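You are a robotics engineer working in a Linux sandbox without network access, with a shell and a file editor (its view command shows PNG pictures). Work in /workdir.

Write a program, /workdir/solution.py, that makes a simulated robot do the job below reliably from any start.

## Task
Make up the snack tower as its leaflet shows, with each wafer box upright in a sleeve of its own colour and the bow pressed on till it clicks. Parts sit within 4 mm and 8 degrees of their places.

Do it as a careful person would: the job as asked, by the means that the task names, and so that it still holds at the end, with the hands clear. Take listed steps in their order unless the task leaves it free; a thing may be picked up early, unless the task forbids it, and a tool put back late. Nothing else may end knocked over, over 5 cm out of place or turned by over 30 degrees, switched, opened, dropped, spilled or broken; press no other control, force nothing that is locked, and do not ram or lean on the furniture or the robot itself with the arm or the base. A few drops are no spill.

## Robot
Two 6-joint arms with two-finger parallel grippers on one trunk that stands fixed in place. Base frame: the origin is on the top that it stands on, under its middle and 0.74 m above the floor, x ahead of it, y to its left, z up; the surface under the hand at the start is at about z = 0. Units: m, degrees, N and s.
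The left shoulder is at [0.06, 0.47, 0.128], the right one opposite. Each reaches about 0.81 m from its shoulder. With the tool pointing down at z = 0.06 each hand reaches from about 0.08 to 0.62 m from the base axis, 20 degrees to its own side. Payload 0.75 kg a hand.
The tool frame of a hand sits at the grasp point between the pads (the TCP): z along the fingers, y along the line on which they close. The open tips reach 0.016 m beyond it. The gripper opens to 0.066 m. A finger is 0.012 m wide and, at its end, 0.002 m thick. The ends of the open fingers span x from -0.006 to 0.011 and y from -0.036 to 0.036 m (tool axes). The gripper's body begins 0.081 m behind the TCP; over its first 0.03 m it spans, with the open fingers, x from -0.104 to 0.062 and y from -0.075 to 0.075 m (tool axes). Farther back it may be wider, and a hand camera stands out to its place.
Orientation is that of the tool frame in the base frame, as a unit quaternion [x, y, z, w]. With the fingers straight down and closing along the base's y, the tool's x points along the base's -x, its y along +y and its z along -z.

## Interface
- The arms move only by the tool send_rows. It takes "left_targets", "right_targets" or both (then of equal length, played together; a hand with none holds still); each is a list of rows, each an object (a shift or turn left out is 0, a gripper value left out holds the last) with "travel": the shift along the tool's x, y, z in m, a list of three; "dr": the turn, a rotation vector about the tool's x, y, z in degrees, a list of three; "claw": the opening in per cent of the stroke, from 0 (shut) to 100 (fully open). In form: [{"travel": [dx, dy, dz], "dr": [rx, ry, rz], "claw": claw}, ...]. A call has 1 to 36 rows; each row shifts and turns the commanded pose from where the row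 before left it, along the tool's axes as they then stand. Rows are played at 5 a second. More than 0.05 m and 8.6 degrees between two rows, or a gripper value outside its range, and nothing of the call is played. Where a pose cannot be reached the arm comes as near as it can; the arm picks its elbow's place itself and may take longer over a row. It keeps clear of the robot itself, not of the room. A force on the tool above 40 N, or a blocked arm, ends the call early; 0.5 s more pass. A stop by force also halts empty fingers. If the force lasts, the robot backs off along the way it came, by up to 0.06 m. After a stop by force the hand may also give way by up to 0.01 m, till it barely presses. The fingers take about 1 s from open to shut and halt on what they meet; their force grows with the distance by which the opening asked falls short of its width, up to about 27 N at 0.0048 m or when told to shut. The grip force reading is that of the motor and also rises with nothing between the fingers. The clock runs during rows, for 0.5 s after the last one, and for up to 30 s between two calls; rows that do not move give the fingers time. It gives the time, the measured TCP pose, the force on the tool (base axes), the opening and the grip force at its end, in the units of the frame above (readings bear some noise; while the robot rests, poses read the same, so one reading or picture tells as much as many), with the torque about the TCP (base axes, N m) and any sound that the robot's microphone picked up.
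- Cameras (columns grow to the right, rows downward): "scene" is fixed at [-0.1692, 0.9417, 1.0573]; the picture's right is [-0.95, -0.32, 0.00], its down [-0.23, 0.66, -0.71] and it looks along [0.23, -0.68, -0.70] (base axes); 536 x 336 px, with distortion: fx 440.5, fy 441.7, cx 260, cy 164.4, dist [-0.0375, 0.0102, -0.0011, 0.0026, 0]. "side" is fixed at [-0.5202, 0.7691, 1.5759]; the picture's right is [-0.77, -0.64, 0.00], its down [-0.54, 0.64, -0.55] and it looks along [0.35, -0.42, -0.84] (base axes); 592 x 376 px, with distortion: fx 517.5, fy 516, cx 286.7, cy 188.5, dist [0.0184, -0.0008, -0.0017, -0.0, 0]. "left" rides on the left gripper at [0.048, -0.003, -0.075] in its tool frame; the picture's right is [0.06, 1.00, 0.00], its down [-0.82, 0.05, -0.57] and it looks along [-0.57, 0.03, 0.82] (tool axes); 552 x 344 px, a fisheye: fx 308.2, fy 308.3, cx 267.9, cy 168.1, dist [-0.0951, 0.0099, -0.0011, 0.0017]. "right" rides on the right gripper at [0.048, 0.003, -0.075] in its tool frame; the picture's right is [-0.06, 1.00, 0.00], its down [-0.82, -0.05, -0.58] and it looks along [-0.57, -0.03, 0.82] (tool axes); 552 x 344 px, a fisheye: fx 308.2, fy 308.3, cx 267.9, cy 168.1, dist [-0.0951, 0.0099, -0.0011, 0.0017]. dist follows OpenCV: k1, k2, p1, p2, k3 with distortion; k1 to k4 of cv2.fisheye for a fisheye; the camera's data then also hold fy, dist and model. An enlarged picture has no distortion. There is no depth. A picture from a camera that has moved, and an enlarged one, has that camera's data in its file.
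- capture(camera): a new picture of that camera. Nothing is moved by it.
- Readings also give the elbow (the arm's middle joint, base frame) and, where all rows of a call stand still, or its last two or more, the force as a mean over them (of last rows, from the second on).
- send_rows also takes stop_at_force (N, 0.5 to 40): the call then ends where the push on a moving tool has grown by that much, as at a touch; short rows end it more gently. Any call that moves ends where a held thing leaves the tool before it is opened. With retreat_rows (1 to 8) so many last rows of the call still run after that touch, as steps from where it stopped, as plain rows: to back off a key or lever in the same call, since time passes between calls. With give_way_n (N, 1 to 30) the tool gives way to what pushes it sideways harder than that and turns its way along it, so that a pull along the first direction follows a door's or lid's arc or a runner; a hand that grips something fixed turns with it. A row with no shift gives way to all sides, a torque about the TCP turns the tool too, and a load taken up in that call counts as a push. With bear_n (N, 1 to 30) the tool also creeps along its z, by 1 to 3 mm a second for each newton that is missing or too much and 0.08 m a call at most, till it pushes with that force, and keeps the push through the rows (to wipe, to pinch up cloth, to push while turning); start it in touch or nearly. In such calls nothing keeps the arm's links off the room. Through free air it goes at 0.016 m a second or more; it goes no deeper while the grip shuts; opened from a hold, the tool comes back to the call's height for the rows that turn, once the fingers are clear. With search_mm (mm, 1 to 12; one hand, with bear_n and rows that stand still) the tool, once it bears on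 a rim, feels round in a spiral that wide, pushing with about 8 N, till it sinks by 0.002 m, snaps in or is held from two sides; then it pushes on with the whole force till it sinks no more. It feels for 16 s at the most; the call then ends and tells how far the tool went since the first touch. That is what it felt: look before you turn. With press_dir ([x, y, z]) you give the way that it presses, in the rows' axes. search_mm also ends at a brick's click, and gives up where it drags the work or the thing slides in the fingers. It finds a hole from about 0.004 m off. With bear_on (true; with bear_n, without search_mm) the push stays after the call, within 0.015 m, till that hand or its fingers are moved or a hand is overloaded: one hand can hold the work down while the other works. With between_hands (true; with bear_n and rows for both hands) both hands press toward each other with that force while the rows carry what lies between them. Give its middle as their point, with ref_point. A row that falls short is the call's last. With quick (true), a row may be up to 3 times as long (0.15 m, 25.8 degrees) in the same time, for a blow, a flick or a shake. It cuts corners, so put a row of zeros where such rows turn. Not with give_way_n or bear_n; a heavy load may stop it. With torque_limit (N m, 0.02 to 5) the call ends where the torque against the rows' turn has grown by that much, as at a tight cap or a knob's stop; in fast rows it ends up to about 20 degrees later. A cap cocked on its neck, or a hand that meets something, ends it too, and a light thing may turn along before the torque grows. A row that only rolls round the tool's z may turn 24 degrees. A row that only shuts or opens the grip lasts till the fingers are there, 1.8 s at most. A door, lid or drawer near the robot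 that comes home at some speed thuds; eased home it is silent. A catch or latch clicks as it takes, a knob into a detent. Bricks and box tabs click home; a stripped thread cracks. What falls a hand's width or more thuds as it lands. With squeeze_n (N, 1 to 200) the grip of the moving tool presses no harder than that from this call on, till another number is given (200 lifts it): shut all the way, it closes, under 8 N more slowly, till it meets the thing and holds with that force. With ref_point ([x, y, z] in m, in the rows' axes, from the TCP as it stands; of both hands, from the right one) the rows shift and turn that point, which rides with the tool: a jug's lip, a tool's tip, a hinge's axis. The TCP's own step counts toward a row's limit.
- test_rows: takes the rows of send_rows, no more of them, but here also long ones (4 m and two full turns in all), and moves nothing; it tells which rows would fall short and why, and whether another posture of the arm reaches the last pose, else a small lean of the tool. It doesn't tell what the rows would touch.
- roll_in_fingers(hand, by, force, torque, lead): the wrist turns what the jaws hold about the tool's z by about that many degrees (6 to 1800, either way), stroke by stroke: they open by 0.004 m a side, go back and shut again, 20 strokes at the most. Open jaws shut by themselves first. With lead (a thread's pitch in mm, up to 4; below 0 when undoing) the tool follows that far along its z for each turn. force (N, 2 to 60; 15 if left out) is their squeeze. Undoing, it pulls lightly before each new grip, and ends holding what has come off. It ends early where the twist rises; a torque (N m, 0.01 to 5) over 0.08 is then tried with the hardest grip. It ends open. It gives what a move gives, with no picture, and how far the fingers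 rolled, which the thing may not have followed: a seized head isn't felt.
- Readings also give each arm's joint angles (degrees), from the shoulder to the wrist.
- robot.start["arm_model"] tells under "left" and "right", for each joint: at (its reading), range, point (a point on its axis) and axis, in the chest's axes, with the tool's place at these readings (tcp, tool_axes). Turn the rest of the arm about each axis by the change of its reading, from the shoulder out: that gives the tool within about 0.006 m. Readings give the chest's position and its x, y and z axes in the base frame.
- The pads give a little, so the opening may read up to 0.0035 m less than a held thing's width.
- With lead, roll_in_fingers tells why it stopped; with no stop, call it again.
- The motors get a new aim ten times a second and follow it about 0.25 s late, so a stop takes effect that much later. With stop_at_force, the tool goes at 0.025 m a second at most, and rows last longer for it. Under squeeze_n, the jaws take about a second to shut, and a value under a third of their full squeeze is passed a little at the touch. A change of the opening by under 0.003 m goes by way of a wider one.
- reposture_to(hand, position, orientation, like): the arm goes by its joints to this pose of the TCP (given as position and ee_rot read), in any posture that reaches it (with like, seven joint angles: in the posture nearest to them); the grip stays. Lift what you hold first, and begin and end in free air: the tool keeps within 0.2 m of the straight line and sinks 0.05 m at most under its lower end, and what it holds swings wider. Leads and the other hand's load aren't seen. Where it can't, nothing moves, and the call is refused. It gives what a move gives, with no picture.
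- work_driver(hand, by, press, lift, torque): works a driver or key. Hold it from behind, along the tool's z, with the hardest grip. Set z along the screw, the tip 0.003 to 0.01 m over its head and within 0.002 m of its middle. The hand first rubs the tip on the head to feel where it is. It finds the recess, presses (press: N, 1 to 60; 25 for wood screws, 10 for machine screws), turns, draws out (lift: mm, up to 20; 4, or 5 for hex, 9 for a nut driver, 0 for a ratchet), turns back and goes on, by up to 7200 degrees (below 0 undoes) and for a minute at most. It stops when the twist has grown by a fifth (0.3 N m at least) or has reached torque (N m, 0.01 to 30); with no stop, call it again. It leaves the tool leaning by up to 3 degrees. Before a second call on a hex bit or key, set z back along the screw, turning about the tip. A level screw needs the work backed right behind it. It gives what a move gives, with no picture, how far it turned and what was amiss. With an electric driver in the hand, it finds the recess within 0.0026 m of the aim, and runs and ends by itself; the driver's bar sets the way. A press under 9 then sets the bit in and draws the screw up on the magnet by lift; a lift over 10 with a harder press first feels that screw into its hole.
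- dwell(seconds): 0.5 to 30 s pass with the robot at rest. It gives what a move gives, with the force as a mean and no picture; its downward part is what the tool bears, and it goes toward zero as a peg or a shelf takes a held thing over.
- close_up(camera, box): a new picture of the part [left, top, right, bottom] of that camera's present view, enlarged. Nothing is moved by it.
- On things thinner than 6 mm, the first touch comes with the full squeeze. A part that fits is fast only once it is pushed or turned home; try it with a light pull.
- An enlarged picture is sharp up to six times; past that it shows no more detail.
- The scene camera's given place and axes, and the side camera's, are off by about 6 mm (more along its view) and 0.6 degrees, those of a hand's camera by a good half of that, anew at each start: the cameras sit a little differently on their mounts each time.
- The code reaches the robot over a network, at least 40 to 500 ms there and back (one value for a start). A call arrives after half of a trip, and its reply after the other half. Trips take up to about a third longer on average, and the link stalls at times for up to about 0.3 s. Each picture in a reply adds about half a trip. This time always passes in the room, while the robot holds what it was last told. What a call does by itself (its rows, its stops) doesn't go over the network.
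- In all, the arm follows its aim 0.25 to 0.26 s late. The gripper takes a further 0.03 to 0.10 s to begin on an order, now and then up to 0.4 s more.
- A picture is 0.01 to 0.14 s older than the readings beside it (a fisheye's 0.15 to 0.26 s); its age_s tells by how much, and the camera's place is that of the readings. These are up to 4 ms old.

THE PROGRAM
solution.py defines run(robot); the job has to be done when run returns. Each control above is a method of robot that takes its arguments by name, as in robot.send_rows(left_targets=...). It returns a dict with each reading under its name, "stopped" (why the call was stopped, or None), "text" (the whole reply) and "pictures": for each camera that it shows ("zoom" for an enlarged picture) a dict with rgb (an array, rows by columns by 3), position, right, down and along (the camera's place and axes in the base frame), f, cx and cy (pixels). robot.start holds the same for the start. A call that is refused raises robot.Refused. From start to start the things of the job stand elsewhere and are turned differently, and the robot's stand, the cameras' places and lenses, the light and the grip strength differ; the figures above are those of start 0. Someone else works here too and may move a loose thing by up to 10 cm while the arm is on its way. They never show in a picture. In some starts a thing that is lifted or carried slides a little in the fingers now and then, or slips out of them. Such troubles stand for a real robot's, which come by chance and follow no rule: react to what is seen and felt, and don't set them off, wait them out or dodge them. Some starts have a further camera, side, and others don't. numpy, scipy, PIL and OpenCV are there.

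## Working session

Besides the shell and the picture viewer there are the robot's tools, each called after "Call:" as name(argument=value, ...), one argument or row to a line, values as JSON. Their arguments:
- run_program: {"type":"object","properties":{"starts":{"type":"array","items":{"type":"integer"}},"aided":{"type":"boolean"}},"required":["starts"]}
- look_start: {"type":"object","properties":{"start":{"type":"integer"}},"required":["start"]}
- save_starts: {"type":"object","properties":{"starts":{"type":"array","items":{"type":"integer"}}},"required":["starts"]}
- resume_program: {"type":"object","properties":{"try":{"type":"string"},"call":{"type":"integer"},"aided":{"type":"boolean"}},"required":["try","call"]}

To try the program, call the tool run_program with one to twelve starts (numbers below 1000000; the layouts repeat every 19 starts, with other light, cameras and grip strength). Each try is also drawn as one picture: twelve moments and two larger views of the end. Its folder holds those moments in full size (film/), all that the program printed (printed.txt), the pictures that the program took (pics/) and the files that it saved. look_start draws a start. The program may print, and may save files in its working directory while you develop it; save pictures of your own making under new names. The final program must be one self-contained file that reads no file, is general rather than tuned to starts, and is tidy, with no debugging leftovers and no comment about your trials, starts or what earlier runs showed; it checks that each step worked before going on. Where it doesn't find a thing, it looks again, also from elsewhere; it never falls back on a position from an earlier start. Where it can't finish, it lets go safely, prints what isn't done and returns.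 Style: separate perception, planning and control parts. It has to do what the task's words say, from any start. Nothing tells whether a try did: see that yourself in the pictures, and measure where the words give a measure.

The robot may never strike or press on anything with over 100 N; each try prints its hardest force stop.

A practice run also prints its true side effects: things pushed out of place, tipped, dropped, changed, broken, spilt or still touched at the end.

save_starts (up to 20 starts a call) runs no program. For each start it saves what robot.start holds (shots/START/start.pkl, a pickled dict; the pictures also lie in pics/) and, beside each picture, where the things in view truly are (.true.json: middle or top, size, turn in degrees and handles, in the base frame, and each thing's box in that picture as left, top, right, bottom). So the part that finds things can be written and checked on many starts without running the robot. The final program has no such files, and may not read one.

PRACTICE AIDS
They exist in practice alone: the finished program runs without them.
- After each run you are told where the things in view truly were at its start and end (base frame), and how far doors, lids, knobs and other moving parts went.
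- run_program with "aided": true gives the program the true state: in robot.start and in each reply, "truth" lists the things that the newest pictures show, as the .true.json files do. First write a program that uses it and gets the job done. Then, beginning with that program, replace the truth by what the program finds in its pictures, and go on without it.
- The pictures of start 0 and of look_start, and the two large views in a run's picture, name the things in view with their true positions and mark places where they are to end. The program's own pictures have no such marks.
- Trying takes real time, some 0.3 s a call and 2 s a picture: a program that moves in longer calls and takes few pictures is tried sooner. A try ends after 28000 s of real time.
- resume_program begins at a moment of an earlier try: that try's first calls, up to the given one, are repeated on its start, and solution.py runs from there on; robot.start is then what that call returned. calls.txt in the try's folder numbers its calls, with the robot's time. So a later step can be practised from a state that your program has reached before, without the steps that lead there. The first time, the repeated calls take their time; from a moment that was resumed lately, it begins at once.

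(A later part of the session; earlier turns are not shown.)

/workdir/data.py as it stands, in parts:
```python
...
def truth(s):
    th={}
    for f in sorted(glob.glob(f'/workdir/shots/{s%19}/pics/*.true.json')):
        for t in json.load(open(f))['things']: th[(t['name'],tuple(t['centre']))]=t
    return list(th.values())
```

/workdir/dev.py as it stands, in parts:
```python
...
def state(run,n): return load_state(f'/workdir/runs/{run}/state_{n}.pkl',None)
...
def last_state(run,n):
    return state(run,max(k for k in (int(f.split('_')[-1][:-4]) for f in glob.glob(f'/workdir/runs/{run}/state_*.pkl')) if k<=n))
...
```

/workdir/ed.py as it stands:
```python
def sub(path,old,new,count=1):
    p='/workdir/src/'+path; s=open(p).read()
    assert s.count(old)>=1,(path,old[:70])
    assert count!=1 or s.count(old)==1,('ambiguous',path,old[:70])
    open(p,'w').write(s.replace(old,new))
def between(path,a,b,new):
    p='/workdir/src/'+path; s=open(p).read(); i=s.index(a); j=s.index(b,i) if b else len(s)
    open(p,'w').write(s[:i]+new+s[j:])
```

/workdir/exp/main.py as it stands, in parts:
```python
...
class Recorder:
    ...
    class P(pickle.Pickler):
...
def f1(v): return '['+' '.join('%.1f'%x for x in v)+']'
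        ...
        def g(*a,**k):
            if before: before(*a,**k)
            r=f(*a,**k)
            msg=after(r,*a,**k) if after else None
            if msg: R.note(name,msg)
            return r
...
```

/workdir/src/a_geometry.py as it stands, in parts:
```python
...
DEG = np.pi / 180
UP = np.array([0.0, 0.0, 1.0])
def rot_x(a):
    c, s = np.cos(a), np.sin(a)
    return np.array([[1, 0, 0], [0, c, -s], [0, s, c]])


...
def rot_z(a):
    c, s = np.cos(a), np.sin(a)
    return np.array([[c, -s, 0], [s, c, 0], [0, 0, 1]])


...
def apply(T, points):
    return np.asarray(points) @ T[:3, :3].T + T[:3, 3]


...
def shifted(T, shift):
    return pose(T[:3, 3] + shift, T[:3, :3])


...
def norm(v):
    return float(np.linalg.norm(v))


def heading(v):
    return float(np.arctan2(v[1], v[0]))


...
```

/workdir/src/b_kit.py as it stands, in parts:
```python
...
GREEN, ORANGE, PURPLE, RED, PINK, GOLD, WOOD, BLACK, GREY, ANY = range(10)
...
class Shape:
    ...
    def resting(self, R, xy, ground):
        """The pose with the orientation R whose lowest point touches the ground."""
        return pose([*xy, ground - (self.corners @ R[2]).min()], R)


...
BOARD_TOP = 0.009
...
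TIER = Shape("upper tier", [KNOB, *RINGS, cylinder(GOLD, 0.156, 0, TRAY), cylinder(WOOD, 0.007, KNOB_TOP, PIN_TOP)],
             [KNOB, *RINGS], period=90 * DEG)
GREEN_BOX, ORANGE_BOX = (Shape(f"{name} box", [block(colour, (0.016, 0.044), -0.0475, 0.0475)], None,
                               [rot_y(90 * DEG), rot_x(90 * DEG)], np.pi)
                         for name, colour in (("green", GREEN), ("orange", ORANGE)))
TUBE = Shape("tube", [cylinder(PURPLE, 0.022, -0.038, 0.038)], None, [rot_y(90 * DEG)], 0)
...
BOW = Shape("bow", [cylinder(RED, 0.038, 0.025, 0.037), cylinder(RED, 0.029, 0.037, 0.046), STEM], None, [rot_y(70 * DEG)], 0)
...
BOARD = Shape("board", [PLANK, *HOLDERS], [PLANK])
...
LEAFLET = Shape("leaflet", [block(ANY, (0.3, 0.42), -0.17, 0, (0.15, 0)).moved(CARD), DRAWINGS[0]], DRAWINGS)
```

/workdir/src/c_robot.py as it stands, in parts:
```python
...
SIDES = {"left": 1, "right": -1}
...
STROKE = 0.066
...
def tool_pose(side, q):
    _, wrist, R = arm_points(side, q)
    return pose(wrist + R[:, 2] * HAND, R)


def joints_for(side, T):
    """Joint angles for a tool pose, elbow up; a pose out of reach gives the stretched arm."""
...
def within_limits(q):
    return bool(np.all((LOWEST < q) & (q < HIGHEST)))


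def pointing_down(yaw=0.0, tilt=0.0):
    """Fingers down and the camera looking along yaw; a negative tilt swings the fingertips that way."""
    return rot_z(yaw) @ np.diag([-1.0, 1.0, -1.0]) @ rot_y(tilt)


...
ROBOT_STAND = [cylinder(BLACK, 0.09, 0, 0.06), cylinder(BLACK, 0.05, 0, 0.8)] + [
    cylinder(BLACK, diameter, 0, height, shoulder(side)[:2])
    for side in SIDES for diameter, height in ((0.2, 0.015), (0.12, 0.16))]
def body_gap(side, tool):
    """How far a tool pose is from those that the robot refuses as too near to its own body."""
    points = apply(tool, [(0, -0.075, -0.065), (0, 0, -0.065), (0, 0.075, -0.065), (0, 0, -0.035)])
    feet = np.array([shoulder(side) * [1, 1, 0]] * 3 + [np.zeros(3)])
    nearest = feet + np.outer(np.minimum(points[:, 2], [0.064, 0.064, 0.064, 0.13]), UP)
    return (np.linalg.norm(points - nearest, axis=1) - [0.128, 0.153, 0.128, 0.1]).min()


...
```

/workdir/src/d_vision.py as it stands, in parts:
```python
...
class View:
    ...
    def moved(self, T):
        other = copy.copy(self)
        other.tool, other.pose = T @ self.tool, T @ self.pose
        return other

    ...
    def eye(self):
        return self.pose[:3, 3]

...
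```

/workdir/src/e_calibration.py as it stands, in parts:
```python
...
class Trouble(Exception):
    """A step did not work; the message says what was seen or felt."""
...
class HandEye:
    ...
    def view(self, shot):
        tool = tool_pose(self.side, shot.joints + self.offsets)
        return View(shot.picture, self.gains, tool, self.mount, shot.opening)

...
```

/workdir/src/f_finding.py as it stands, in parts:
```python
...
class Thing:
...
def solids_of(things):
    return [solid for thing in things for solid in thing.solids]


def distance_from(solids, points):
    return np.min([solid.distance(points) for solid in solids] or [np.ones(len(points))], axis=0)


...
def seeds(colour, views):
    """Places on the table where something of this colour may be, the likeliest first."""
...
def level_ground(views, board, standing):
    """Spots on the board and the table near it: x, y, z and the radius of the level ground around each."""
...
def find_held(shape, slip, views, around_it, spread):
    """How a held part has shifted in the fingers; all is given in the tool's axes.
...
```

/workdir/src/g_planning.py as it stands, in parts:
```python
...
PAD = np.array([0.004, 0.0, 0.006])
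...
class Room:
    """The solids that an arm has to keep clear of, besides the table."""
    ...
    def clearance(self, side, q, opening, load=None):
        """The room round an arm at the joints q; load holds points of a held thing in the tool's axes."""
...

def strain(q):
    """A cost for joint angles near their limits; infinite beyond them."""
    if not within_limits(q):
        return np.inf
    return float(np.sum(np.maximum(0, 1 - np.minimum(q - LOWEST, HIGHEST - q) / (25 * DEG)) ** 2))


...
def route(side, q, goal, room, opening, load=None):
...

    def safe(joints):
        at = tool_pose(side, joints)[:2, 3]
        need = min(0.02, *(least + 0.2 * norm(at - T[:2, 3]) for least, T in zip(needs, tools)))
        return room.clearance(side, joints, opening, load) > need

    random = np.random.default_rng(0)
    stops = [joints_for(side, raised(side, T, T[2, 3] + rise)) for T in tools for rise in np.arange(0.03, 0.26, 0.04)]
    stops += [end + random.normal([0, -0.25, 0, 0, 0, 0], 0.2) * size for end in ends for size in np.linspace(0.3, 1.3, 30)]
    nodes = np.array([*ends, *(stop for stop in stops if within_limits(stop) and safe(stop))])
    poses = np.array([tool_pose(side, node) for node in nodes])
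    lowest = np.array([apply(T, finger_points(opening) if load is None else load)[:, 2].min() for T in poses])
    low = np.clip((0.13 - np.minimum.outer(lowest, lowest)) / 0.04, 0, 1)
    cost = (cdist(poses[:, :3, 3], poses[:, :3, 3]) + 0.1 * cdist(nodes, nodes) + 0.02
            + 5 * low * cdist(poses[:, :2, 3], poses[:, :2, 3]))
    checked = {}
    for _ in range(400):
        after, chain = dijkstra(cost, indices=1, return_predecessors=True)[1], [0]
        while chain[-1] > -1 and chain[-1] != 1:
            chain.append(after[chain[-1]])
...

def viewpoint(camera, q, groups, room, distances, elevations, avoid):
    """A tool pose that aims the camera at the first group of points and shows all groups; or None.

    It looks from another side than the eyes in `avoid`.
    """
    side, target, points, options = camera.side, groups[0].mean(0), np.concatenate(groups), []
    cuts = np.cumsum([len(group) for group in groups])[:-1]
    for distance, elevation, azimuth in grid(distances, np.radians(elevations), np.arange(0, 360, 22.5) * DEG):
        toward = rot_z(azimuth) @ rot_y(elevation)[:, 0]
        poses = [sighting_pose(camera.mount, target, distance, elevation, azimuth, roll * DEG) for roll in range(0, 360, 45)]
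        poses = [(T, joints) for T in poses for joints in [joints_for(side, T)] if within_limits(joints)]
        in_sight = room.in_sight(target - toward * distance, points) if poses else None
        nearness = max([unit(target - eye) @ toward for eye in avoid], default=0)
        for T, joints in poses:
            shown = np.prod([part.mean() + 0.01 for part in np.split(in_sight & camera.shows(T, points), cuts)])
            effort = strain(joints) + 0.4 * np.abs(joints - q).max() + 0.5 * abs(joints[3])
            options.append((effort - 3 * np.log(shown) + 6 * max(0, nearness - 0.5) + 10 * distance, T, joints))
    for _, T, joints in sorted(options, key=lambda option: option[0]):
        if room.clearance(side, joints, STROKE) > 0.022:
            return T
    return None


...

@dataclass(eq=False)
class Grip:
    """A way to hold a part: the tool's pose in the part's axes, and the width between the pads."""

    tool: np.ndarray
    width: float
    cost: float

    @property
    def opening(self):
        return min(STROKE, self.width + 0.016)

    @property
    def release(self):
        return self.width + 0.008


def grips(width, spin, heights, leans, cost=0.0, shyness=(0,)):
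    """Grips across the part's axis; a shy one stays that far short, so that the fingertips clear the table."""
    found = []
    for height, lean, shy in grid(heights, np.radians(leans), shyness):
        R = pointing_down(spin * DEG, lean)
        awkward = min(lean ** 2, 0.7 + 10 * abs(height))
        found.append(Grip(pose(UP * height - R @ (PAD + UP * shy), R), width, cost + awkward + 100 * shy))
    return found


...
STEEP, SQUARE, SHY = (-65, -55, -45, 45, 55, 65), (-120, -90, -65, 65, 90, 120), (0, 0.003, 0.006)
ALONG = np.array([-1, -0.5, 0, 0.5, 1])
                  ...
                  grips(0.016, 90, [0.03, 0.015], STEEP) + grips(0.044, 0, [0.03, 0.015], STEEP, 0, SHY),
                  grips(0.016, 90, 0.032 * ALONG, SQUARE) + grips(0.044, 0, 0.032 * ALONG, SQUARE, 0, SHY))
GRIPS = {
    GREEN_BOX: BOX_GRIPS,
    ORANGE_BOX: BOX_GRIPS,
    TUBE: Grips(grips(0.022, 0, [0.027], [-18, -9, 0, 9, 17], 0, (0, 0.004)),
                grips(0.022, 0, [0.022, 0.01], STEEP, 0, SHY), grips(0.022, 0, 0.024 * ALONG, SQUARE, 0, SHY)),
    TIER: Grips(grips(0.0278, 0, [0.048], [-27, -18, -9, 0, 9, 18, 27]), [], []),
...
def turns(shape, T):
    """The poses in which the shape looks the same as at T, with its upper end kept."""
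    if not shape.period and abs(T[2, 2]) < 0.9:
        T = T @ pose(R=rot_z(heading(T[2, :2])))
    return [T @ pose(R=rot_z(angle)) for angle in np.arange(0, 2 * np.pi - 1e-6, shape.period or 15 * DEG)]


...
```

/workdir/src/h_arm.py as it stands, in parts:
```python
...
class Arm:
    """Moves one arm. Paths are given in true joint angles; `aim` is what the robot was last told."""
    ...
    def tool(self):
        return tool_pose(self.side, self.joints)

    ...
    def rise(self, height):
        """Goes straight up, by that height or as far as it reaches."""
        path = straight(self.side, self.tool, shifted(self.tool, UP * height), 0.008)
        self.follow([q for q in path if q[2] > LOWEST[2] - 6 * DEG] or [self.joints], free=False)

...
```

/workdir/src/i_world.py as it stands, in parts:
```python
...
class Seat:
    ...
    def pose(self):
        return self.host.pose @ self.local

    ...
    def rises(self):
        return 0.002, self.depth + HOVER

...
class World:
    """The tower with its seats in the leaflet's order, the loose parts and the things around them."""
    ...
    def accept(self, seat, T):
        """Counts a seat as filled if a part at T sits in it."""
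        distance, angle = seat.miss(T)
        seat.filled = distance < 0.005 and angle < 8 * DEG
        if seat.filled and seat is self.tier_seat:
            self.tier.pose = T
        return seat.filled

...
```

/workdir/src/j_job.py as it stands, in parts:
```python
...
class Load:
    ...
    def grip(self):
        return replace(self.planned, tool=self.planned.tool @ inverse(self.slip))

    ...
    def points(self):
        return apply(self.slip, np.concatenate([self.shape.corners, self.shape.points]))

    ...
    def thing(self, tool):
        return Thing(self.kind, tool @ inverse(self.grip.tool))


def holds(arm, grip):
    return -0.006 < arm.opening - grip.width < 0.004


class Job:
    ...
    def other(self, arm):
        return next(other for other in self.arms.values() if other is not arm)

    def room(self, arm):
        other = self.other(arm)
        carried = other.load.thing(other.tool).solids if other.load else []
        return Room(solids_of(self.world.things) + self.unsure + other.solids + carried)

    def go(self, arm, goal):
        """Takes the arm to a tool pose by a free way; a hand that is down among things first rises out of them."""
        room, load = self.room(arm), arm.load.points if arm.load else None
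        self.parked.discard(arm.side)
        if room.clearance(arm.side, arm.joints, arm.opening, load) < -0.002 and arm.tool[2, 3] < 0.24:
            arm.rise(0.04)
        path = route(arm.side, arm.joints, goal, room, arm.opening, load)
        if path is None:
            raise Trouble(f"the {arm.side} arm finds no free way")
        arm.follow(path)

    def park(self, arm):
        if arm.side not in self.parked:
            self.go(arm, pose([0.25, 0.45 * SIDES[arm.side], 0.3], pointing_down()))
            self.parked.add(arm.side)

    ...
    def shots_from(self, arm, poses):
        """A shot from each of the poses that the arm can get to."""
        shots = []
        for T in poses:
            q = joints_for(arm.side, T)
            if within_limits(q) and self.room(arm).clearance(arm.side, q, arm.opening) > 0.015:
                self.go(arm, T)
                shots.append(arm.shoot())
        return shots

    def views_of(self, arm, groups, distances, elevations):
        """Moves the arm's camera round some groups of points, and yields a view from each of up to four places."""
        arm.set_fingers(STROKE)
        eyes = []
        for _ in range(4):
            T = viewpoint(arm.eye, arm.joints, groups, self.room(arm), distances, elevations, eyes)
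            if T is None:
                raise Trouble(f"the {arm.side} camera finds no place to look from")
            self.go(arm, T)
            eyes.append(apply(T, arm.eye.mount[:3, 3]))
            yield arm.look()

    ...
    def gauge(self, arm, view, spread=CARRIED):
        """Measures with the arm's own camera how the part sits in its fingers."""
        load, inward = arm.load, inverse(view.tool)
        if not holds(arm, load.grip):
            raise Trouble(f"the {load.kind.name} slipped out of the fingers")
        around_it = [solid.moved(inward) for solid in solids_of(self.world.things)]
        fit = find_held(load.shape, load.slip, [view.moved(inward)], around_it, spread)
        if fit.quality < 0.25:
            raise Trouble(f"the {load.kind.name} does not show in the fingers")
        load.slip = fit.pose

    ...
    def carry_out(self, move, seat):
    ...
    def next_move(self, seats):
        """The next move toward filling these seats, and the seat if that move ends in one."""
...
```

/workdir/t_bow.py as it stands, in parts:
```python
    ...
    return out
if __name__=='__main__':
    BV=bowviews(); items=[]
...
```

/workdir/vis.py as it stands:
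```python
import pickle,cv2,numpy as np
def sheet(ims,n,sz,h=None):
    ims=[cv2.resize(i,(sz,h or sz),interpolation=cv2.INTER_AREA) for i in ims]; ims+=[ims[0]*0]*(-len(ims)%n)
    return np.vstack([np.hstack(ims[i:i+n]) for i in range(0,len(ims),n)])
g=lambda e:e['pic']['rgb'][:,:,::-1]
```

```bash
cd /workdir; export OMP_NUM_THREADS=1 OPENBLAS_NUM_THREADS=1; cat data.py; python3 - <<'EOF'
exec(open('dev.py').read())
print(sorted(set(t['name'] for s in range(19) for t in truth(s))))
for s in range(19):
    T=truth(s); out=[]
    for t in T:
        n=t['name']; c=np.array(t['centre'])*1e3
        if any(k in n for k in('box','tube','bow','tier','base','board','leaflet')):
            if 'box' in n or 'tube' in n:
                if abs(t.get('tilt') or 0)<30 and c[2]>44: continue
            out.append('%s(%.0f,%.0f,%.0f)y%.0f%s'%(n.split()[-1][:4],*c,t.get('yaw') or 0,'t%.0f'%t['tilt'] if t.get('tilt') else ''))
    print(s,' '.join(out))
EOF
```

```text
import pickle,glob,json,os
SURVEYS=[19,20,21,22,23,24,25,26,28,29,30,31,34,36]
def survey(s):
    for r in('011','010'):
        f=f'/workdir/runs/{r}_start{s}/log.pkl'
        if os.path.exists(f): return pickle.load(open(f,'rb'))
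def truth(s):
    th={}
    for f in sorted(glob.glob(f'/workdir/shots/{s%19}/pics/*.true.json')):
        for t in json.load(open(f))['things']: th[(t['name'],tuple(t['centre']))]=t
    return list(th.values())
['red dishcloth', 'ribbon bow', 'sweet tube', 'tower base', 'tower kit board', 'tower leaflet', 'upper tier', 'wafer box', 'yellow duster']
0 base(224,15,73)y-90 box(480,320,8)y-73t90 box(20,206,22)y179t90 tier(342,-262,46)y90 tube(104,-329,38)y106 tube(6,-200,38)y41 tube(175,-359,38)y157 tube(82,-200,38)y-149 bow(376,20,33)y-171 boar(259,15,11)y-90 leaf(529,15,133)y-90
1 base(274,-35,73)y-90 box(87,205,22)y7t90 box(75,255,8)y-89t90 box(538,293,8)y-83t90 box(422,356,10)y165t90 box(71,105,8)y107t90 tier(392,-343,46)y92 tube(69,-165,38)y-60 tube(114,-317,38)y38 bow(373,150,33)y-154 boar(309,-35,11)y-90 leaf(579,-4,133)y-90
2 base(353,-12,73)y-85 box(339,401,9)y-177t90 tier(414,-210,46)y-90 tube(154,-251,38)y114 tube(201,-327,38)y89 tube(370,-328,38)y-144 bow(591,326,24)y50 boar(359,15,11)y-90 leaf(631,1,133)y-92
3 base(274,-35,73)y-90 box(122,210,13)y151t93 box(48,243,8)y-47t90 tier(364,-260,46)y-90 tube(192,-408,11)y-1t90 tube(115,-144,38)y-126 bow(422,-52,33)y-2 boar(309,-35,11)y-90 leaf(579,-29,133)y-92
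4 base(188,-7,73)y-103 tier(364,-260,46)y-90 tube(78,-180,38)y117 tube(76,-269,38)y-66 tube(118,-359,38)y-166 bow(267,155,33)y12 boar(309,-35,11)y-90 leaf(579,-26,133)y-91
5 base(253,18,73)y4 box(42,285,8)y103t90 tier(320,-194,46)y-177 tube(139,-327,38)y130 tube(-3,-115,38)y8 tube(177,-395,38)y42 bow(422,298,24)y166 boar(259,15,11)y-90 leaf(529,15,133)y-90
6 base(212,2,73)y-169 box(74,139,22)y-89t90 box(535,239,8)y85t90 tier(364,-260,46)y-90 tube(341,-374,38)y104 bow(442,114,33)y-91 boar(309,-35,11)y-90 leaf(585,-39,133)y-90
7 base(274,-35,73)y-90 box(315,361,15)y162t82 tier(364,-260,46)y-90 tube(114,-320,11)y90t90 tube(204,-379,38)y95 bow(248,146,33)y155 boar(309,-35,11)y-90 leaf(579,-51,133)y-88
8 base(324,15,73)y-90 box(189,419,8)y24t90 tier(388,-298,46)y-89 tube(161,-14,38)y-178 tube(149,-197,38)y-99 bow(405,-133,33)y-81 boar(359,15,11)y-90 leaf(624,64,133)y-89
9 base(214,43,73)y83 box(90,314,8)y75t90 tier(350,-284,46)y104 tube(98,-264,38)y-11 tube(65,-145,38)y-140 tube(110,-189,11)y91t90 bow(454,278,33)y-90 boar(309,15,11)y-90 leaf(576,31,133)y-90
10 base(259,46,73)y165 box(308,410,14)y-17t83 box(196,393,8)y5t90 tier(364,-210,46)y-90 tube(182,-364,11)y-19t90 tube(215,-330,38)y-61 tube(366,-324,38)y-27 bow(433,-81,33)y-152 boar(309,15,11)y-90 leaf(573,-15,133)y-90
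11 base(218,-18,73)y-117 box(178,358,20)y-10t76 box(194,423,8)y165t90 tier(364,-260,46)y-90 tube(151,-368,38)y90 tube(307,-378,38)y107 tube(80,-268,38)y33 tube(223,-373,38)y-70 bow(285,210,33)y123 boar(309,-35,11)y-90 leaf(581,-45,133)y-89
12 base(192,-11,73)y19 tier(364,-260,46)y-90 tube(210,-420,38)y4 tube(114,-176,38)y-26 bow(170,353,24)y79 boar(309,-35,11)y-90
13 base(272,6,73)y-121 box(373,368,10)y163t91 tier(337,-224,46)y93 tube(239,-425,38)y-63 tube(170,-373,38)y-64 tube(32,-306,38)y13 bow(512,224,24)y90 boar(259,-35,11)y-90 leaf(529,-35,133)y-90
14 base(224,15,73)y-90 tier(314,-210,46)y-90 tube(20,-197,38)y-114 tube(154,-374,38)y-154 tube(131,-350,11)y1t90 bow(45,258,24)y164 boar(259,15,11)y-90
15 base(274,15,73)y-90 box(545,281,22)y88t90 tier(347,-193,46)y-90 tube(112,-254,38)y86 tube(99,-189,38)y164 tube(281,-360,38)y-137 bow(343,156,33)y-23 leaf(579,15,133)y-90
16 base(209,6,73)y-176 box(89,203,8)y102t90 tier(364,-260,46)y-90 tube(86,-354,38)y0 tube(114,-238,11)y89t90 tube(239,-390,38)y0 tube(254,-445,38)y-10 bow(165,-140,33)y178 boar(309,-35,11)y-90 leaf(576,-74,133)y-91
17 base(274,-35,73)y-90 box(82,114,22)y1t90 box(94,307,8)y-148t90 tier(364,-260,46)y-90 tube(105,-173,11)y90t90 tube(325,-367,38)y175 bow(421,-74,33)y-48 boar(309,-35,11)y-90
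18 base(288,38,73)y81 tier(416,-231,46)y-2 tube(127,-295,38)y170 tube(227,-351,38)y-16 tube(174,-303,38)y-142 bow(455,62,33)y92 boar(359,15,11)y-90 leaf(630,68,133)y-90
```

```bash
cd /workdir; export OMP_NUM_THREADS=1 OPENBLAS_NUM_THREADS=1; python3 - <<'EOF'
exec(open('dev.py').read())
for r,n in(('016_start44',68),('016_start42',337),('016_start50',325)):
    j=last_state(r,n); g=j.world.ground; print(g[:,:2].min(0),g[:,:2].max(0),len(g),j.world.board.pose[:3,3],heading(j.world.board.pose[:,0])/DEG,j.world.leaflet.pose[:3,3],heading(j.world.leaflet.pose[:,0])/DEG, j.world.base.pose[:3,3],heading(j.world.base.pose[:,0])/DEG)
    print([(t['name'],np.round(t['centre'],3).tolist(),t['size'],t['yaw']) for t in truth(int(r[-2:])) if t['name'] in('red dishcloth','yellow duster','tower leaflet','tower kit board','tower base')])
    print([(t.shape.name,f1(t.pose[:3,3]*1e3),round(heading(t.pose[:,0])/DEG)) for t in j.world.loose if t.shape in(TIER,BOW)])
print([t for t in truth(6) if 'box' in t['name']])
print([t for t in truth(2) if 'bow' in t['name']])
print([(s,[(t['name'][:3],np.round(t['centre'][:2],2).tolist()) for t in truth(s) if t['name'] in('red dishcloth','yellow duster')]) for s in range(19)])
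EOF
```

```text
[ 0.02 -0.49] [0.62 0.43] 2497 [ 0.32 -0.03 -0.  ] 0.17138191853372176 [ 0.5  -0.04  0.  ] -0.14328812219242046 [0.22 0.01 0.01] -169.0072602185984Traceback (most recent call last):
  File "<stdin>", line 4, in <module>
KeyError: 'size'
```

```bash
cd /workdir; export OMP_NUM_THREADS=1 OPENBLAS_NUM_THREADS=1; python3 - <<'EOF'
exec(open('dev.py').read())
for r,n in(('016_start44',68),('016_start42',70),('016_start50',70)):
    j=last_state(r,n); g=j.world.ground; print(g[:,:2].min(0),g[:,:2].max(0),len(g),f1(j.world.board.pose[:3,3]*1e3),heading(j.world.board.pose[:,0])/DEG,f1(j.world.leaflet.pose[:3,3]*1e3),heading(j.world.leaflet.pose[:,0])/DEG, f1(j.world.base.pose[:3,3]*1e3),heading(j.world.base.pose[:,0])/DEG)
    print([(t['name'],np.round(t['centre'],3).tolist(),t.get('size'),t.get('yaw')) for t in truth(int(r[-2:])) if t['name'] in('red dishcloth','yellow duster','tower leaflet','tower kit board','tower base','upper tier')])
    print([(t.shape.name,f1(t.pose[:3,3]*1e3),round(heading(t.pose[:,0])/DEG)) for t in j.world.loose if t.shape in(TIER,BOW)])
print([t for t in truth(6) if 'box' in t['name']][:3])
print([t for t in truth(2) if 'bow' in t['name']])
print([(s,[(t['name'][:3],np.round(t['centre'][:2],2).tolist()) for t in truth(s) if t['name'] in('red dishcloth','yellow duster')]) for s in range(19)])
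EOF
```

```text
[ 0.02 -0.49] [0.62 0.43] 2497 [315.2 -30.7 -0.1] 0.17138191853372176 [495.5 -36.4 0.0] -0.14328812219242046 [218.6 6.0 8.0] -169.0072602185984
[('tower base', [0.212, 0.002, 0.073], [0.196, 0.196, 0.127], -169.0), ('upper tier', [0.364, -0.26, 0.046], [0.156, 0.156, 0.073], -90.0), ('tower kit board', [0.309, -0.035, 0.011], [0.64, 0.3, 0.021], -90.0), ('tower leaflet', [0.585, -0.039, 0.133], [0.42, 0.193, 0.265], -90.0), ('yellow duster', [0.364, 0.435, 0.014], None, None)]
[('upper tier', '[371.5 -256.6 9.0]', 0), ('bow', '[448.6 118.3 9.0]', -15)]
[ 0.02 -0.5 ] [0.62 0.43] 2542 [312.5 -34.5 -0.1] 0.4042154572224111 [487.3 -26.0 -0.3] -0.6502273869794075 [190.1 -8.2 8.2] -102.25298259976938
[('tower base', [0.188, -0.007, 0.073], [0.196, 0.196, 0.127], -103.0), ('upper tier', [0.364, -0.26, 0.046], [0.156, 0.156, 0.073], -90.0), ('tower kit board', [0.309, -0.035, 0.011], [0.64, 0.3, 0.021], -90.0), ('tower leaflet', [0.579, -0.026, 0.133], [0.42, 0.193, 0.265], -91.0), ('yellow duster', [0.365, 0.435, 0.014], None, None)]
[('upper tier', '[370.1 -259.9 9.0]', 1), ('bow', '[270.1 156.2 9.0]', 0)]
[ 0.02 -0.49] [0.62 0.43] 2585 [310.3 -30.6 -0.1] 0.7996857394865815 [487.7 -93.7 0.3] 1.0808049636806873 [193.2 -9.6 8.4] 20.241749472475636
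[('tower base', [0.192, -0.011, 0.073], [0.196, 0.196, 0.127], 19.0), ('upper tier', [0.364, -0.26, 0.046], [0.156, 0.156, 0.073], -90.0), ('red dishcloth', [0.398, -0.514, 0.019], None, None), ('yellow duster', [0.365, 0.435, 0.014], None, None), ('tower kit board', [0.309, -0.035, 0.011], [0.64, 0.3, 0.021], -90.0)]
[('upper tier', '[367.9 -255.7 9.0]', 0), ('bow', '[164.7 355.5 0.0]', -3)]
[{'name': 'wafer box', 'centre': [0.534, 0.306, 0.048], 'size': [0.044, 0.016, 0.095], 'yaw': -108.0, 'tilt': 0, 'foot_top_z': [0.0, 0.095], 'box': [409, 120, 431, 159]}, {'name': 'wafer box', 'centre': [0.088, 0.327, 0.048], 'size': [0.044, 0.016, 0.095], 'yaw': 105.0, 'tilt': 0, 'foot_top_z': [0.0, 0.095]}, {'name': 'wafer box', 'centre': [0.074, 0.139, 0.022], 'size': [0.044, 0.016, 0.095], 'yaw': -89.0, 'tilt': 90, 'foot_top_z': [0.0, 0.044], 'box': [219, 129, 254, 152]}]
[{'name': 'ribbon bow', 'centre': [0.591, 0.326, 0.024], 'size': [0.042, 0.042, 0.047], 'yaw': 50.0, 'tilt': 0, 'foot_top_z': [0.0, 0.047], 'box': [250, 65, 262, 79]}]
[(0, [('yel', [0.31, 0.48])]), (1, [('yel', [0.36, 0.44])]), (2, [('yel', [0.42, 0.48])]), (3, [('red', [0.4, -0.51])]), (4, [('yel', [0.36, 0.44])]), (5, [('yel', [0.32, 0.48])]), (6, [('yel', [0.36, 0.44])]), (7, [('yel', [0.36, 0.44])]), (8, [('yel', [0.41, 0.49])]), (9, [('yel', [0.36, 0.48])]), (10, [('yel', [0.36, 0.49])]), (11, [('yel', [0.36, 0.44])]), (12, [('red', [0.4, -0.51]), ('yel', [0.36, 0.44])]), (13, [('red', [0.35, -0.51])]), (14, [('red', [0.35, -0.46]), ('yel', [0.32, 0.48])]), (15, [('red', [0.4, -0.46]), ('yel', [0.36, 0.48])]), (16, [('red', [0.4, -0.51])]), (17, [('red', [0.4, -0.51]), ('yel', [0.36, 0.44])]), (18, [('yel', [0.42, 0.48])])]
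```

```bash
cd /workdir; export OMP_NUM_THREADS=1 OPENBLAS_NUM_THREADS=1; cat > t_plan.py <<'EOF'
"""usage: t_plan.py MODE seeds...   MODE t = truth layout with noise, r = random; R suffix = also routes"""
exec(open('/workdir/dev.py').read())
def make(seed,mode):
    rng=np.random.default_rng(seed); T=truth(seed); job=state('016_start42',337); w=job.world=World()
    by=lambda n:[t for t in T if n in t['name']]
    off=rng.uniform(-.012,.012,2)
    xy=lambda t:np.array(t['centre'][:2])+off
    b=xy(by('board')[0]) if by('board') else np.array([.309,.015])+off
    w.board=Thing(BOARD,pose([*b,0]))
    lf=by('leaflet'); w.leaflet=Thing(LEAFLET,pose([*((xy(lf[0]) if lf else b+[.27,0])-[.096,0]),0]))
    ground=lambda p:BOARD_TOP*bool(np.all(np.abs(p-b)<[.15,.32]))
    w.base.pose=pose([*xy(by('base')[0]),BOARD_TOP],rot_z(by('base')[0]['yaw']*DEG if mode=='t' else rng.uniform(0,7)))
    def put(S,p,yaw,rest=0,flip=False):
        R=S.rests[rest]; R=R if rest==0 else rot_z(-heading(R[:,2]))@R
        return Thing(S,S.resting(rot_z(yaw+np.pi*flip)@R,p,ground(p)),inspected=True)
    cols=list(rng.permutation(6)); cloth=[xy(t) for t in by('duster')+by('cloth')]
    t=by('tier')[0]; w.loose=[put(TIER,xy(t),t['yaw']*DEG)]
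    items=[]
    for k,t in enumerate(by('wafer')):
        ly=t['tilt']>30; items.append(((GREEN_BOX,ORANGE_BOX)[cols[k%6]%2],xy(t),(t['yaw']+90)*DEG,0 if not ly else 2 if t['centre'][2]>.021 else 1))
    for t in by('tube'): items.append((TUBE,xy(t),(t['yaw']+90)*DEG,int(t['tilt']>30)))
    items.append((BOW,xy(by('bow')[0]),0,0))
    for S,p,yaw,rest in items:
        if mode=='r' and rng.random()<.6:
            for _ in range(300):
                r=int(rng.choice([0,0,0,1,1,2][:6 if 'box' in S.name else 4 if S is TUBE else 3])); p2=rng.uniform([0,.1],[.6,.43]) if S is not TUBE else rng.uniform([0,-.44],[.4,-.1])
                th=put(S,p2,rng.uniform(0,7),r); P=apply(th.pose,np.r_[S.corners,S.points])
                others=w.things+[put(*i) for i in items if i[1] is not p]
                sol=[s for s in solids_of(others) if s.half[1]<.3 and not(s.colour==WOOD and s.wall)]+ROBOT_STAND
                if distance_from(sol,P).min()>.025 and distance_from([s for s in w.board.solids if s.wall],P).min()>.002 and len({ground(q[:2]) for q in P})==1 and all(norm(p2-c)>.1 for c in cloth): p,yaw,rest=p2,heading(th.pose[:,2] if r else th.pose[:,0]),r; break
        w.loose.append(put(S,p+rng.normal(size=2)*.001,yaw,rest,rest and rng.random()<.5))
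    def fake(colour,points,views):
        ok=(points[:,0]<.63)&(np.abs(points[:,1])<.53)&(distance_from(ROBOT_STAND,points+UP*.005)>0)&(distance_from(solids_of(w.loose+[w.base,w.leaflet]),points+UP*.005)>.004)
        for c in cloth: ok&=np.abs(points[:,:2]-c).max(1)>.06
        return ok*2.-1
    globals()['votes']=fake
    w.ground=level_ground([],w.board,[t for t in w.loose if not t.lying])
    for side,a in job.arms.items(): a.read=joints_for(side,pose([.25,.45*SIDES[side],.3],pointing_down()))-a.eye.offsets; a.opening=STROKE; a.load=None
    job.parked=set(SIDES); job.unsure=[]
    return job
def follow(a,path,free=True): a.read=path[-1]-a.eye.offsets
Arm.follow=follow; Arm.set_fingers=lambda a,o,**k:setattr(a,'opening',o or cur[0].grip.width); Arm.look=lambda a:None
Arm.settle=lambda a,goal,*x,**k:a.follow([joints_for(a.side,goal)])
def lower(a,h,*x,**k): a.follow([joints_for(a.side,shifted(a.tool,UP*(h-a.tool[2,3])))]); a.sounds.add('snap'); return 0.
Arm.lower=lower; Job.gauge=lambda *a:None; Job.check_seated=lambda j,a,s,l:j.world.accept(s,s.host.pose@l)
confirm=lambda t,*a:t; cur=[None]
def sight(j,arm,seat):
    if seat.shape in(TIER,BOW):
        held=arm.load.thing(arm.tool); P=apply(held.pose,held.shape.corners)
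        g=j.views_of(j.other(arm),[P[P[:,2]<P[:,2].min()+.026],apply(seat.host.pose,seat.host.shape.points[::2])],(.17,.21,.25,.29),(18,28,38)); next(g); next(g)
Job.sight=sight
if __name__=='__main__':
  mode=sys.argv[1]
  for seed in map(int,sys.argv[2:]):
    job=make(seed,mode[0]); w=job.world; out=[]; t0=time.time()
    try:
        for k in range(30):
            if not w.open_seats: break
            m,seat=job.next_move(w.open_seats); cur[0]=m
            out.append('%s%s%s%.1f'%(m.thing.shape.name[:2],m.side[0].upper(),'=' if seat else '_' if m.goal[2,2]<.5 else '^' if m.thing.lying else '>',m.cost))
            if 'R' in mode: job.carry_out(m,seat)
            else:
                w.loose.remove(m.thing)
                w.accept(seat,m.goal) if seat else w.loose.append(Thing(m.thing.shape,m.goal,True))
        else: out.append('LOOP')
        if 'R' in mode:
            for a in job.arms.values(): job.park(a)
    except Trouble as e:
        out.append('FAIL %s '%e+' '.join('%s%s%s'%(t.shape.name[:2],f1(t.middle*1e3),'L%.0f'%(heading(t.pose[:,2])/DEG) if t.lying else '') for t in w.loose if t.shape in[s.shape for s in w.open_seats]))
    print(seed,'%.0fs'%(time.time()-t0),' '.join(o for o in out if '=' not in o or float(o.split('=')[1])>3),flush=True)
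EOF
(python3 t_plan.py tR 0 1 2 3 4 5 6 7 8 9 > /tmp/p1.txt 2>&1 &  python3 t_plan.py tR 10 11 12 13 14 15 16 17 18 > /tmp/p2.txt 2>&1; wait); cat /tmp/p1.txt /tmp/p2.txt
```

```text
0 27s orL^4.3 orL_1.5 orL^2.7
1 26s orL^2.7 grL^4.3 orL_3.5 grL^4.3 orL^4.3 orL^4.3
2 15s grL^4.4 orL>0.7 FAIL the right arm finds no free way 
3 25s orL_3.3 grL^4.6 grL=3.2 orL^4.4 tuR^4.8
4 22s 
5 28s grL^4.3
6 27s orL^2.6 grL^4.3
7 22s grL^4.3 tuR^3.8
8 25s grL^4.8 tuR>0.8
9 23s orL_3.7 orL^4.3 tuR^3.5
10 27s grL^4.3 grL_3.7 grL^4.4 tuR=3.5 tuR^4.1
11 6s grL_3.9 grL^4.4 FAIL no way is found to bring a green box to its place gr[185.8 422.8 8.0]L75
12 21s 
13 25s orL^4.3
14 23s tuR_3.0 tuR^3.8
15 23s orL_2.4 orL^2.3
16 23s grL^4.3 tuR^3.8
17 24s grL=4.0 grL_1.4 orL^4.4 grL^2.5 grL=3.8 tuR^3.5
18 25s tuR>0.6
```

```bash
cd /workdir; export OMP_NUM_THREADS=1 OPENBLAS_NUM_THREADS=1; cat > t2.py <<'EOF'
import sys
src=open('t_plan.py').read().split("if __name__")[0]; exec(src)
r0=route
def route(side,q,goal,room,opening,load=None):
    p=r0(side,q,goal,room,opening,load)
    if p is None:
        e=joints_for(side,goal); print('NOWAY',side,f1(q/DEG),f1(e/DEG),f1(tool_pose(side,q)[:3,3]*1e3),f1(goal[:3,3]*1e3),room.clearance(side,q,opening,load),room.clearance(side,e,opening,load)); traceback.print_stack(limit=5)
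        import pickle; globals()['LAST']=(side,q,goal,room,opening,load)
    return p
job=make(int(sys.argv[2]),sys.argv[1]); w=job.world
try:
  while w.open_seats:
    m,seat=job.next_move(w.open_seats); cur[0]=m; print(m.side,m.thing.shape.name,f1(m.start[:3,3]*1e3),f1(m.goal[:3,3]*1e3),'w%.0f lean%.0f'%(m.grip.width*1e3,np.arctan2(m.grip.tool[2,0],-m.grip.tool[2,2])/DEG)); job.carry_out(m,seat)
except Trouble as e: print(e)
EOF
python3 t2.py t 2
```

```text
left green box [397.3 268.9 56.5] [310.3 35.9 64.5] w44 lean0
left orange box [131.4 272.3 47.5] [374.5 41.5 64.5] w16 lean-4
left orange box [322.8 188.6 56.5] [283.1 -22.4 64.5] w16 lean-4
left green box [484.9 227.4 56.5] [411.4 -11.2 64.5] w16 lean11
left green box [334.1 396.4 8.0] [133.3 0.2 47.5] w44 lean-65
right green box [133.3 0.2 47.5] [320.1 -75.2 64.5] w16 lean4
left orange box [391.7 125.1 56.5] [113.3 -89.8 47.5] w16 lean11
right orange box [113.3 -89.8 47.5] [384.2 -69.6 64.5] w16 lean-4
right upper tier [408.3 -214.8 9.0] [347.3 -16.8 119.3] w28 lean9
left bow [583.5 319.7 0.0] [347.3 -16.8 182.3] w40 lean-24
NOWAY right [28.3 18.3 86.3 71.8 79.7 78.0] [86.8 47.0 46.5 -78.3 108.4 -82.9] [376.8 -87.0 249.5] [272.9 13.5 235.8] 0.03 0.02287731781207001
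the right arm finds no free way  File "/workdir/src/j_job.py", line 298, in insert
    self.sight(arm, seat)
  File "<string>", line 50, in sight
  File "/workdir/src/j_job.py", line 111, in views_of
    self.go(arm, T)
  File "/workdir/src/j_job.py", line 73, in go
    path = route(arm.side, arm.joints, goal, room, arm.opening, load)
  File "/workdir/t2.py", line 7, in route
    e=joints_for(side,goal); print('NOWAY',side,f1(q/DEG),f1(e/DEG),f1(tool_pose(side,q)[:3,3]*1e3),f1(goal[:3,3]*1e3),room.clearance(side,q,opening,load),room.clearance(side,e,opening,load)); traceback.print_stack(limit=5)
```

```bash
cd /workdir; export OMP_NUM_THREADS=1 OPENBLAS_NUM_THREADS=1; python3 - <<'EOF'
from ed import *
sub('g_planning.py','''    stops += [end + random.normal([0, -0.25, 0, 0, 0, 0], 0.2) * size for end in ends for size in np.linspace(0.3, 1.3, 30)]
''','''    stops += [end + random.normal([0, -0.25, 0, 0, 0, 0], 0.2) * size for end in ends for size in np.linspace(0.3, 1.3, 30)]
    rest = joints_for(side, resting_place(side))
    stops += [end + (rest - end) * random.uniform(0, 1, 6) for end in ends for _ in range(15)] + [rest]
''')
sub('g_planning.py','''def strain(q):''','''def resting_place(side):
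    return pose([0.25, 0.45 * SIDES[side], 0.3], pointing_down())


def strain(q):''')
sub('j_job.py','pose([0.25, 0.45 * SIDES[arm.side], 0.3], pointing_down())','resting_place(arm.side)')
sub('g_planning.py','''def viewpoint(camera, q, groups, room, distances, elevations, avoid):
    """A tool pose that aims the camera at the first group of points and shows all groups; or None.

    It looks from another side than the eyes in `avoid`.
''','''def viewpoints(camera, q, groups, room, distances, elevations, avoid):
    """Tool poses that aim the camera at the first group of points and show all groups, the best first.

    They look from another side than the eyes in `avoid`.
''')
sub('g_planning.py','''    for _, T, joints in sorted(options, key=lambda option: option[0]):
        if room.clearance(side, joints, STROKE) > 0.022:
            return T
    return None
''','''    options.sort(key=lambda option: option[0])
    return (T for _, T, joints in options if room.clearance(side, joints, STROKE) > 0.022)
''')
between('j_job.py','    def go(self, arm, goal):','    def park','''    def gets_to(self, arm, goal):
        """Takes the arm to a tool pose if there is a free way; a hand that is down among things first rises."""
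        room, load = self.room(arm), arm.load.points if arm.load else None
        self.parked.discard(arm.side)
        if room.clearance(arm.side, arm.joints, arm.opening, load) < -0.002 and arm.tool[2, 3] < 0.24:
            arm.rise(0.04)
        path = route(arm.side, arm.joints, goal, room, arm.opening, load)
        if path:
            arm.follow(path)
        return bool(path)

    def go(self, arm, goal):
        if not self.gets_to(arm, goal):
            raise Trouble(f"the {arm.side} arm finds no free way")

''')
sub('j_job.py','''            if within_limits(q) and self.room(arm).clearance(arm.side, q, arm.opening) > 0.015:
                self.go(arm, T)
''','''            if within_limits(q) and self.room(arm).clearance(arm.side, q, arm.opening) > 0.015 and self.gets_to(arm, T):
''')
sub('j_job.py','''            T = viewpoint(arm.eye, arm.joints, groups, self.room(arm), distances, elevations, eyes)
            if T is None:
                raise Trouble(f"the {arm.side} camera finds no place to look from")
            self.go(arm, T)
            eyes.append(apply(T, arm.eye.mount[:3, 3]))
''','''            poses = viewpoints(arm.eye, arm.joints, groups, self.room(arm), distances, elevations, eyes)
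            if not any(self.gets_to(arm, T) for T in itertools.islice(poses, 0, 30, 3)):
                raise Trouble(f"the {arm.side} camera finds no place to look from")
            eyes.append(apply(arm.tool, arm.eye.mount[:3, 3]))
''')
# skewed grips
between('g_planning.py','@dataclass(eq=False)\nclass Grip:','def grips(','''@dataclass(eq=False)
class Grip:
    """A way to hold a part: the tool's pose in the part's axes, and the width between the pads.

    The pads of a skewed grip stand at that angle to the part's faces, so that the part may turn as they shut.
    """

    tool: np.ndarray
    width: float
    cost: float
    skew: float = 0.0

    @property
    def widest(self):
        return self.width / np.cos(self.skew) + 0.012 * np.tan(self.skew)

    @property
    def opening(self):
        return min(STROKE, self.widest + 0.016)

    @property
    def release(self):
        return self.widest + 0.008


''')
sub('g_planning.py','''@dataclass
class Grips:''','''def skewed(square, angle):
    """These grips on a flat box, turned either way about the upright through the pads."""
    return [Grip(pose(middle) @ pose(R=rot_x(sign * angle)) @ shifted(grip.tool, -middle), grip.width, grip.cost + 1.5, angle)
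            for grip in square for middle in [apply(grip.tool, PAD)] for sign in (1, -1)]


@dataclass
class Grips:''')
sub('g_planning.py','''grips(0.016, 90, 0.032 * ALONG, SQUARE) + grips(0.044, 0, 0.032 * ALONG, SQUARE, 0, SHY))''','''grips(0.016, 90, 0.032 * ALONG, SQUARE) + grips(0.044, 0, 0.032 * ALONG, SQUARE, 0, SHY)
                  + skewed(grips(0.044, 0, 0.025 * ALONG[::2], (-130, -110, -70, -50, 50, 70, 110, 130), 0, SHY), 22 * DEG))''')
sub('j_job.py','''    return -0.006 < arm.opening - grip.width < 0.004''','''    return grip.width - 0.006 < arm.opening < grip.widest + 0.004''')
sub('j_job.py','''        fit = find_held(load.shape, load.slip, [view.moved(inward)], around_it, spread)
''','''        spread = np.maximum(spread, 0.5 * load.planned.skew * np.array([0.02, 0.02, 0, 1, 0, 1]))
        fit = find_held(load.shape, load.slip, [view.moved(inward)], around_it, spread)
''')
EOF
(python3 t_plan.py tR 2 21 40 11 30 49 > /tmp/p1.txt 2>&1 &  python3 t_plan.py tR 8 27 46 10 29 48 > /tmp/p2.txt 2>&1; wait); cat /tmp/p1.txt /tmp/p2.txt
```

```text
2 72s grL^4.4 orL>0.7
21 52s orL^4.3 grL>0.5 tuR>0.5
40 60s orL^4.3 grL>0.5 tuR>0.5
11 21s grL_3.9 grL^4.4 FAIL no way is found to bring a green box to its place gr[185.8 422.8 8.0]L75
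30 94s orL_3.8 grL_8.4 orL^4.4 grL^4.4
49 81s orL^4.5 grL_8.3 grL^4.8
8 66s grL^4.8 tuR>0.8
27 51s grL^4.7 tuR=3.3 tuR>0.7
46 45s grL_3.6 grL^4.4 tuR=3.1 tuR>0.7
10 55s grL^4.3 grL_3.7 grL^4.4 tuR=3.5 tuR^4.1
29 88s grL^4.3 orL_3.9 orL^4.4 tuR=3.4 tuR_2.8 tuR^4.3
48 85s grL^4.3 orL^4.8 tuR^3.8 FAIL the right arm finds no free way tu[363.4 -322.0 38.0]
```

```bash
cd /workdir; export OMP_NUM_THREADS=1 OPENBLAS_NUM_THREADS=1; uptime; (python3 t2.py t 48 2>&1 | tail -14) & python3 - <<'EOF'
src=open('t_plan.py').read().split("if __name__")[0]; exec(src)
job=make(11,'t'); w=job.world
th=min(w.loose,key=lambda t:norm(t.middle[:2]-[.186,.423])); print(f1(th.middle*1e3)); w.loose=[t for t in w.loose if t is th or t.middle[1]<0]
room=Room(solids_of(w.things)); rows=[]
for g in GRIPS[th.shape].laying:
    for T in turns(th.shape,th.pose):
        tool=T@g.tool
        if abs(tool[2,1])<.4 and tool[2,2]<-.3:
            q=joints_for('left',tool); q2=joints_for('left',shifted(tool,UP*.04))
            rows.append((body_gap('left',tool),room.clearance('left',q,g.opening),strain(q),strain(q2),g.skew,f1(q/DEG),f1(tool[:3,3]*1e3)))
for r in sorted(rows,reverse=True)[:40:2]: print('%.3f %.3f %.1f %.1f %.1f'%r[:5],*r[5:])
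EOF
wait; cat exp/body.py | head -40
```

```text
 23:42:56 up  4:57,  0 users,  load average: 1.27, 1.58, 1.00
[185.8 422.8 8.0]
0.014 -0.011 0.0 0.0 0.4 [-57.2 5.4 142.1 17.3 70.4 14.3] [179.1 388.1 14.6]
0.010 -0.009 0.0 0.0 0.4 [-56.6 6.1 142.8 17.8 69.0 14.3] [180.1 391.8 10.0]
0.006 -0.002 inf 0.8 0.4 [-56.3 3.9 143.4 17.9 70.4 -165.1] [178.9 396.0 17.5]
-0.006 -0.009 0.0 0.0 0.4 [-52.7 3.3 145.4 20.4 68.5 16.4] [185.6 412.3 14.6]
-0.007 -0.007 0.1 0.0 0.4 [-49.0 -11.3 150.8 13.0 58.0 25.4] [179.5 390.9 17.9]
-0.008 -0.008 0.1 0.0 0.4 [-48.7 -10.8 151.1 13.3 57.1 25.3] [179.7 391.9 15.1]
-0.009 -0.009 0.0 0.0 0.4 [-51.9 4.0 146.0 21.1 67.1 16.3] [186.6 416.0 10.0]
-0.009 -0.009 0.0 0.0 0.4 [21.7 3.9 146.1 -21.2 67.1 -16.3] [196.4 452.5 10.0]
-0.012 -0.012 0.8 0.6 0.4 [21.7 1.3 146.4 -20.9 69.3 162.7] [193.7 451.4 19.8]
-0.014 -0.014 0.4 0.2 0.4 [-47.7 -13.1 151.8 13.4 58.6 -153.4] [178.6 398.4 20.6]
-0.014 -0.014 0.8 0.6 0.4 [-51.1 2.1 146.9 21.5 67.9 -162.9] [185.9 422.1 15.2]
-0.015 -0.015 0.8 0.6 0.4 [20.9 2.0 147.0 -21.6 67.9 162.9] [192.7 447.6 15.2]
-0.023 -0.023 0.0 0.0 0.0 [-64.1 -6.0 150.1 21.9 61.3 25.9] [175.0 382.8 16.4]
-0.024 -0.024 0.0 0.0 0.4 [17.3 1.2 148.4 -24.1 66.6 -18.8] [190.9 432.1 14.6]
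-0.024 -0.024 0.0 0.0 0.4 [-47.1 1.7 148.6 24.4 66.0 18.6] [192.6 438.3 12.3]
-0.025 -0.025 0.1 0.0 0.4 [-42.4 -13.8 153.2 15.4 57.0 30.3] [185.9 415.1 17.9]
-0.026 -0.026 0.1 0.0 0.0 [-63.6 -5.1 150.8 22.5 59.7 25.6] [175.8 385.7 11.2]
-0.026 -0.026 0.0 0.0 0.4 [16.4 2.1 149.0 -25.0 65.2 -18.6] [189.9 428.4 10.0]
-0.027 -0.027 0.1 0.0 0.4 [11.9 -13.3 153.6 -15.7 56.1 -30.4] [196.0 452.6 15.1]
-0.028 -0.028 0.1 0.0 0.4 [11.6 -12.7 153.9 -16.0 55.2 -30.4] [195.7 451.6 12.3]
left green box [454.0 268.6 56.5] [318.5 65.0 64.5] w44 lean0
left orange box [265.2 222.4 56.5] [194.1 31.6 64.5] w16 lean4
left orange box [162.3 206.2 56.5] [273.0 110.5 64.5] w16 lean4
left green box [304.7 412.7 8.0] [456.3 427.3 47.5] w44 lean-65
left green box [456.3 427.3 47.5] [210.8 93.8 64.5] w16 lean4
left orange box [192.3 395.3 8.0] [246.3 437.3 47.5] w44 lean-65
left orange box [246.3 437.3 47.5] [301.8 2.8 64.5] w16 lean4
right upper tier [361.3 -207.7 9.0] [256.3 48.3 119.3] w28 lean-18
right bow [430.3 -76.3 9.0] [256.3 48.3 182.3] w40 lean-24
right tube [256.2 -235.4 47.0] [215.6 24.8 163.3] w22 lean9
right tube [212.4 -328.5 38.0] [279.8 7.6 163.3] w22 lean9
right tube [179.7 -362.1 11.0] [36.3 167.3 38.0] w22 lean-65
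NOWAY right [54.0 -3.1 134.8 -7.4 72.5 -13.2] [107.5 44.4 69.5 -75.0 56.3 103.2] [189.7 -333.1 50.2] [29.8 160.8 93.7] 0.02899999999999993 0.017591810656757058
the right arm finds no free way
import pickle
def run(robot):
    rng=np.random.default_rng(1); out=[]; side='right'
    arm=Arm(robot,side,set()); room=Room([])
    arm.synchronise(joints_for(side,pose([.25,-.3,.25],pointing_down())))
    while len(out)<420:
        if len(out)<300: a=rng.uniform(-.6,2.2); p=shoulder(side)*[1,1,0]+rot_z(a)@[rng.uniform(.09,.24),0,rng.uniform(.02,.2)]
        else: p=np.array([rng.uniform(-.08,.16),rng.uniform(-.2,.05),rng.uniform(.02,.2)])
        T=pose(p,pointing_down(rng.uniform(-np.pi,np.pi),rng.uniform(-.8,.8)*rng.choice([.3,1])))
        q=joints_for(side,T)
        if not within_limits(q): continue
        c=room.clearance(side,q,.04)
        if c<-.01: continue
        path=[tool_pose(side,x) for x in np.linspace(arm.aim,q,7)]
        try: r=robot.test_rows(right_targets=rows_along(path))
        except robot.Refused as e: r={'text':'REFUSED '+str(e)}
        out.append((q,c,r['text']))
    pickle.dump(out,open('body.pkl','wb'))
```

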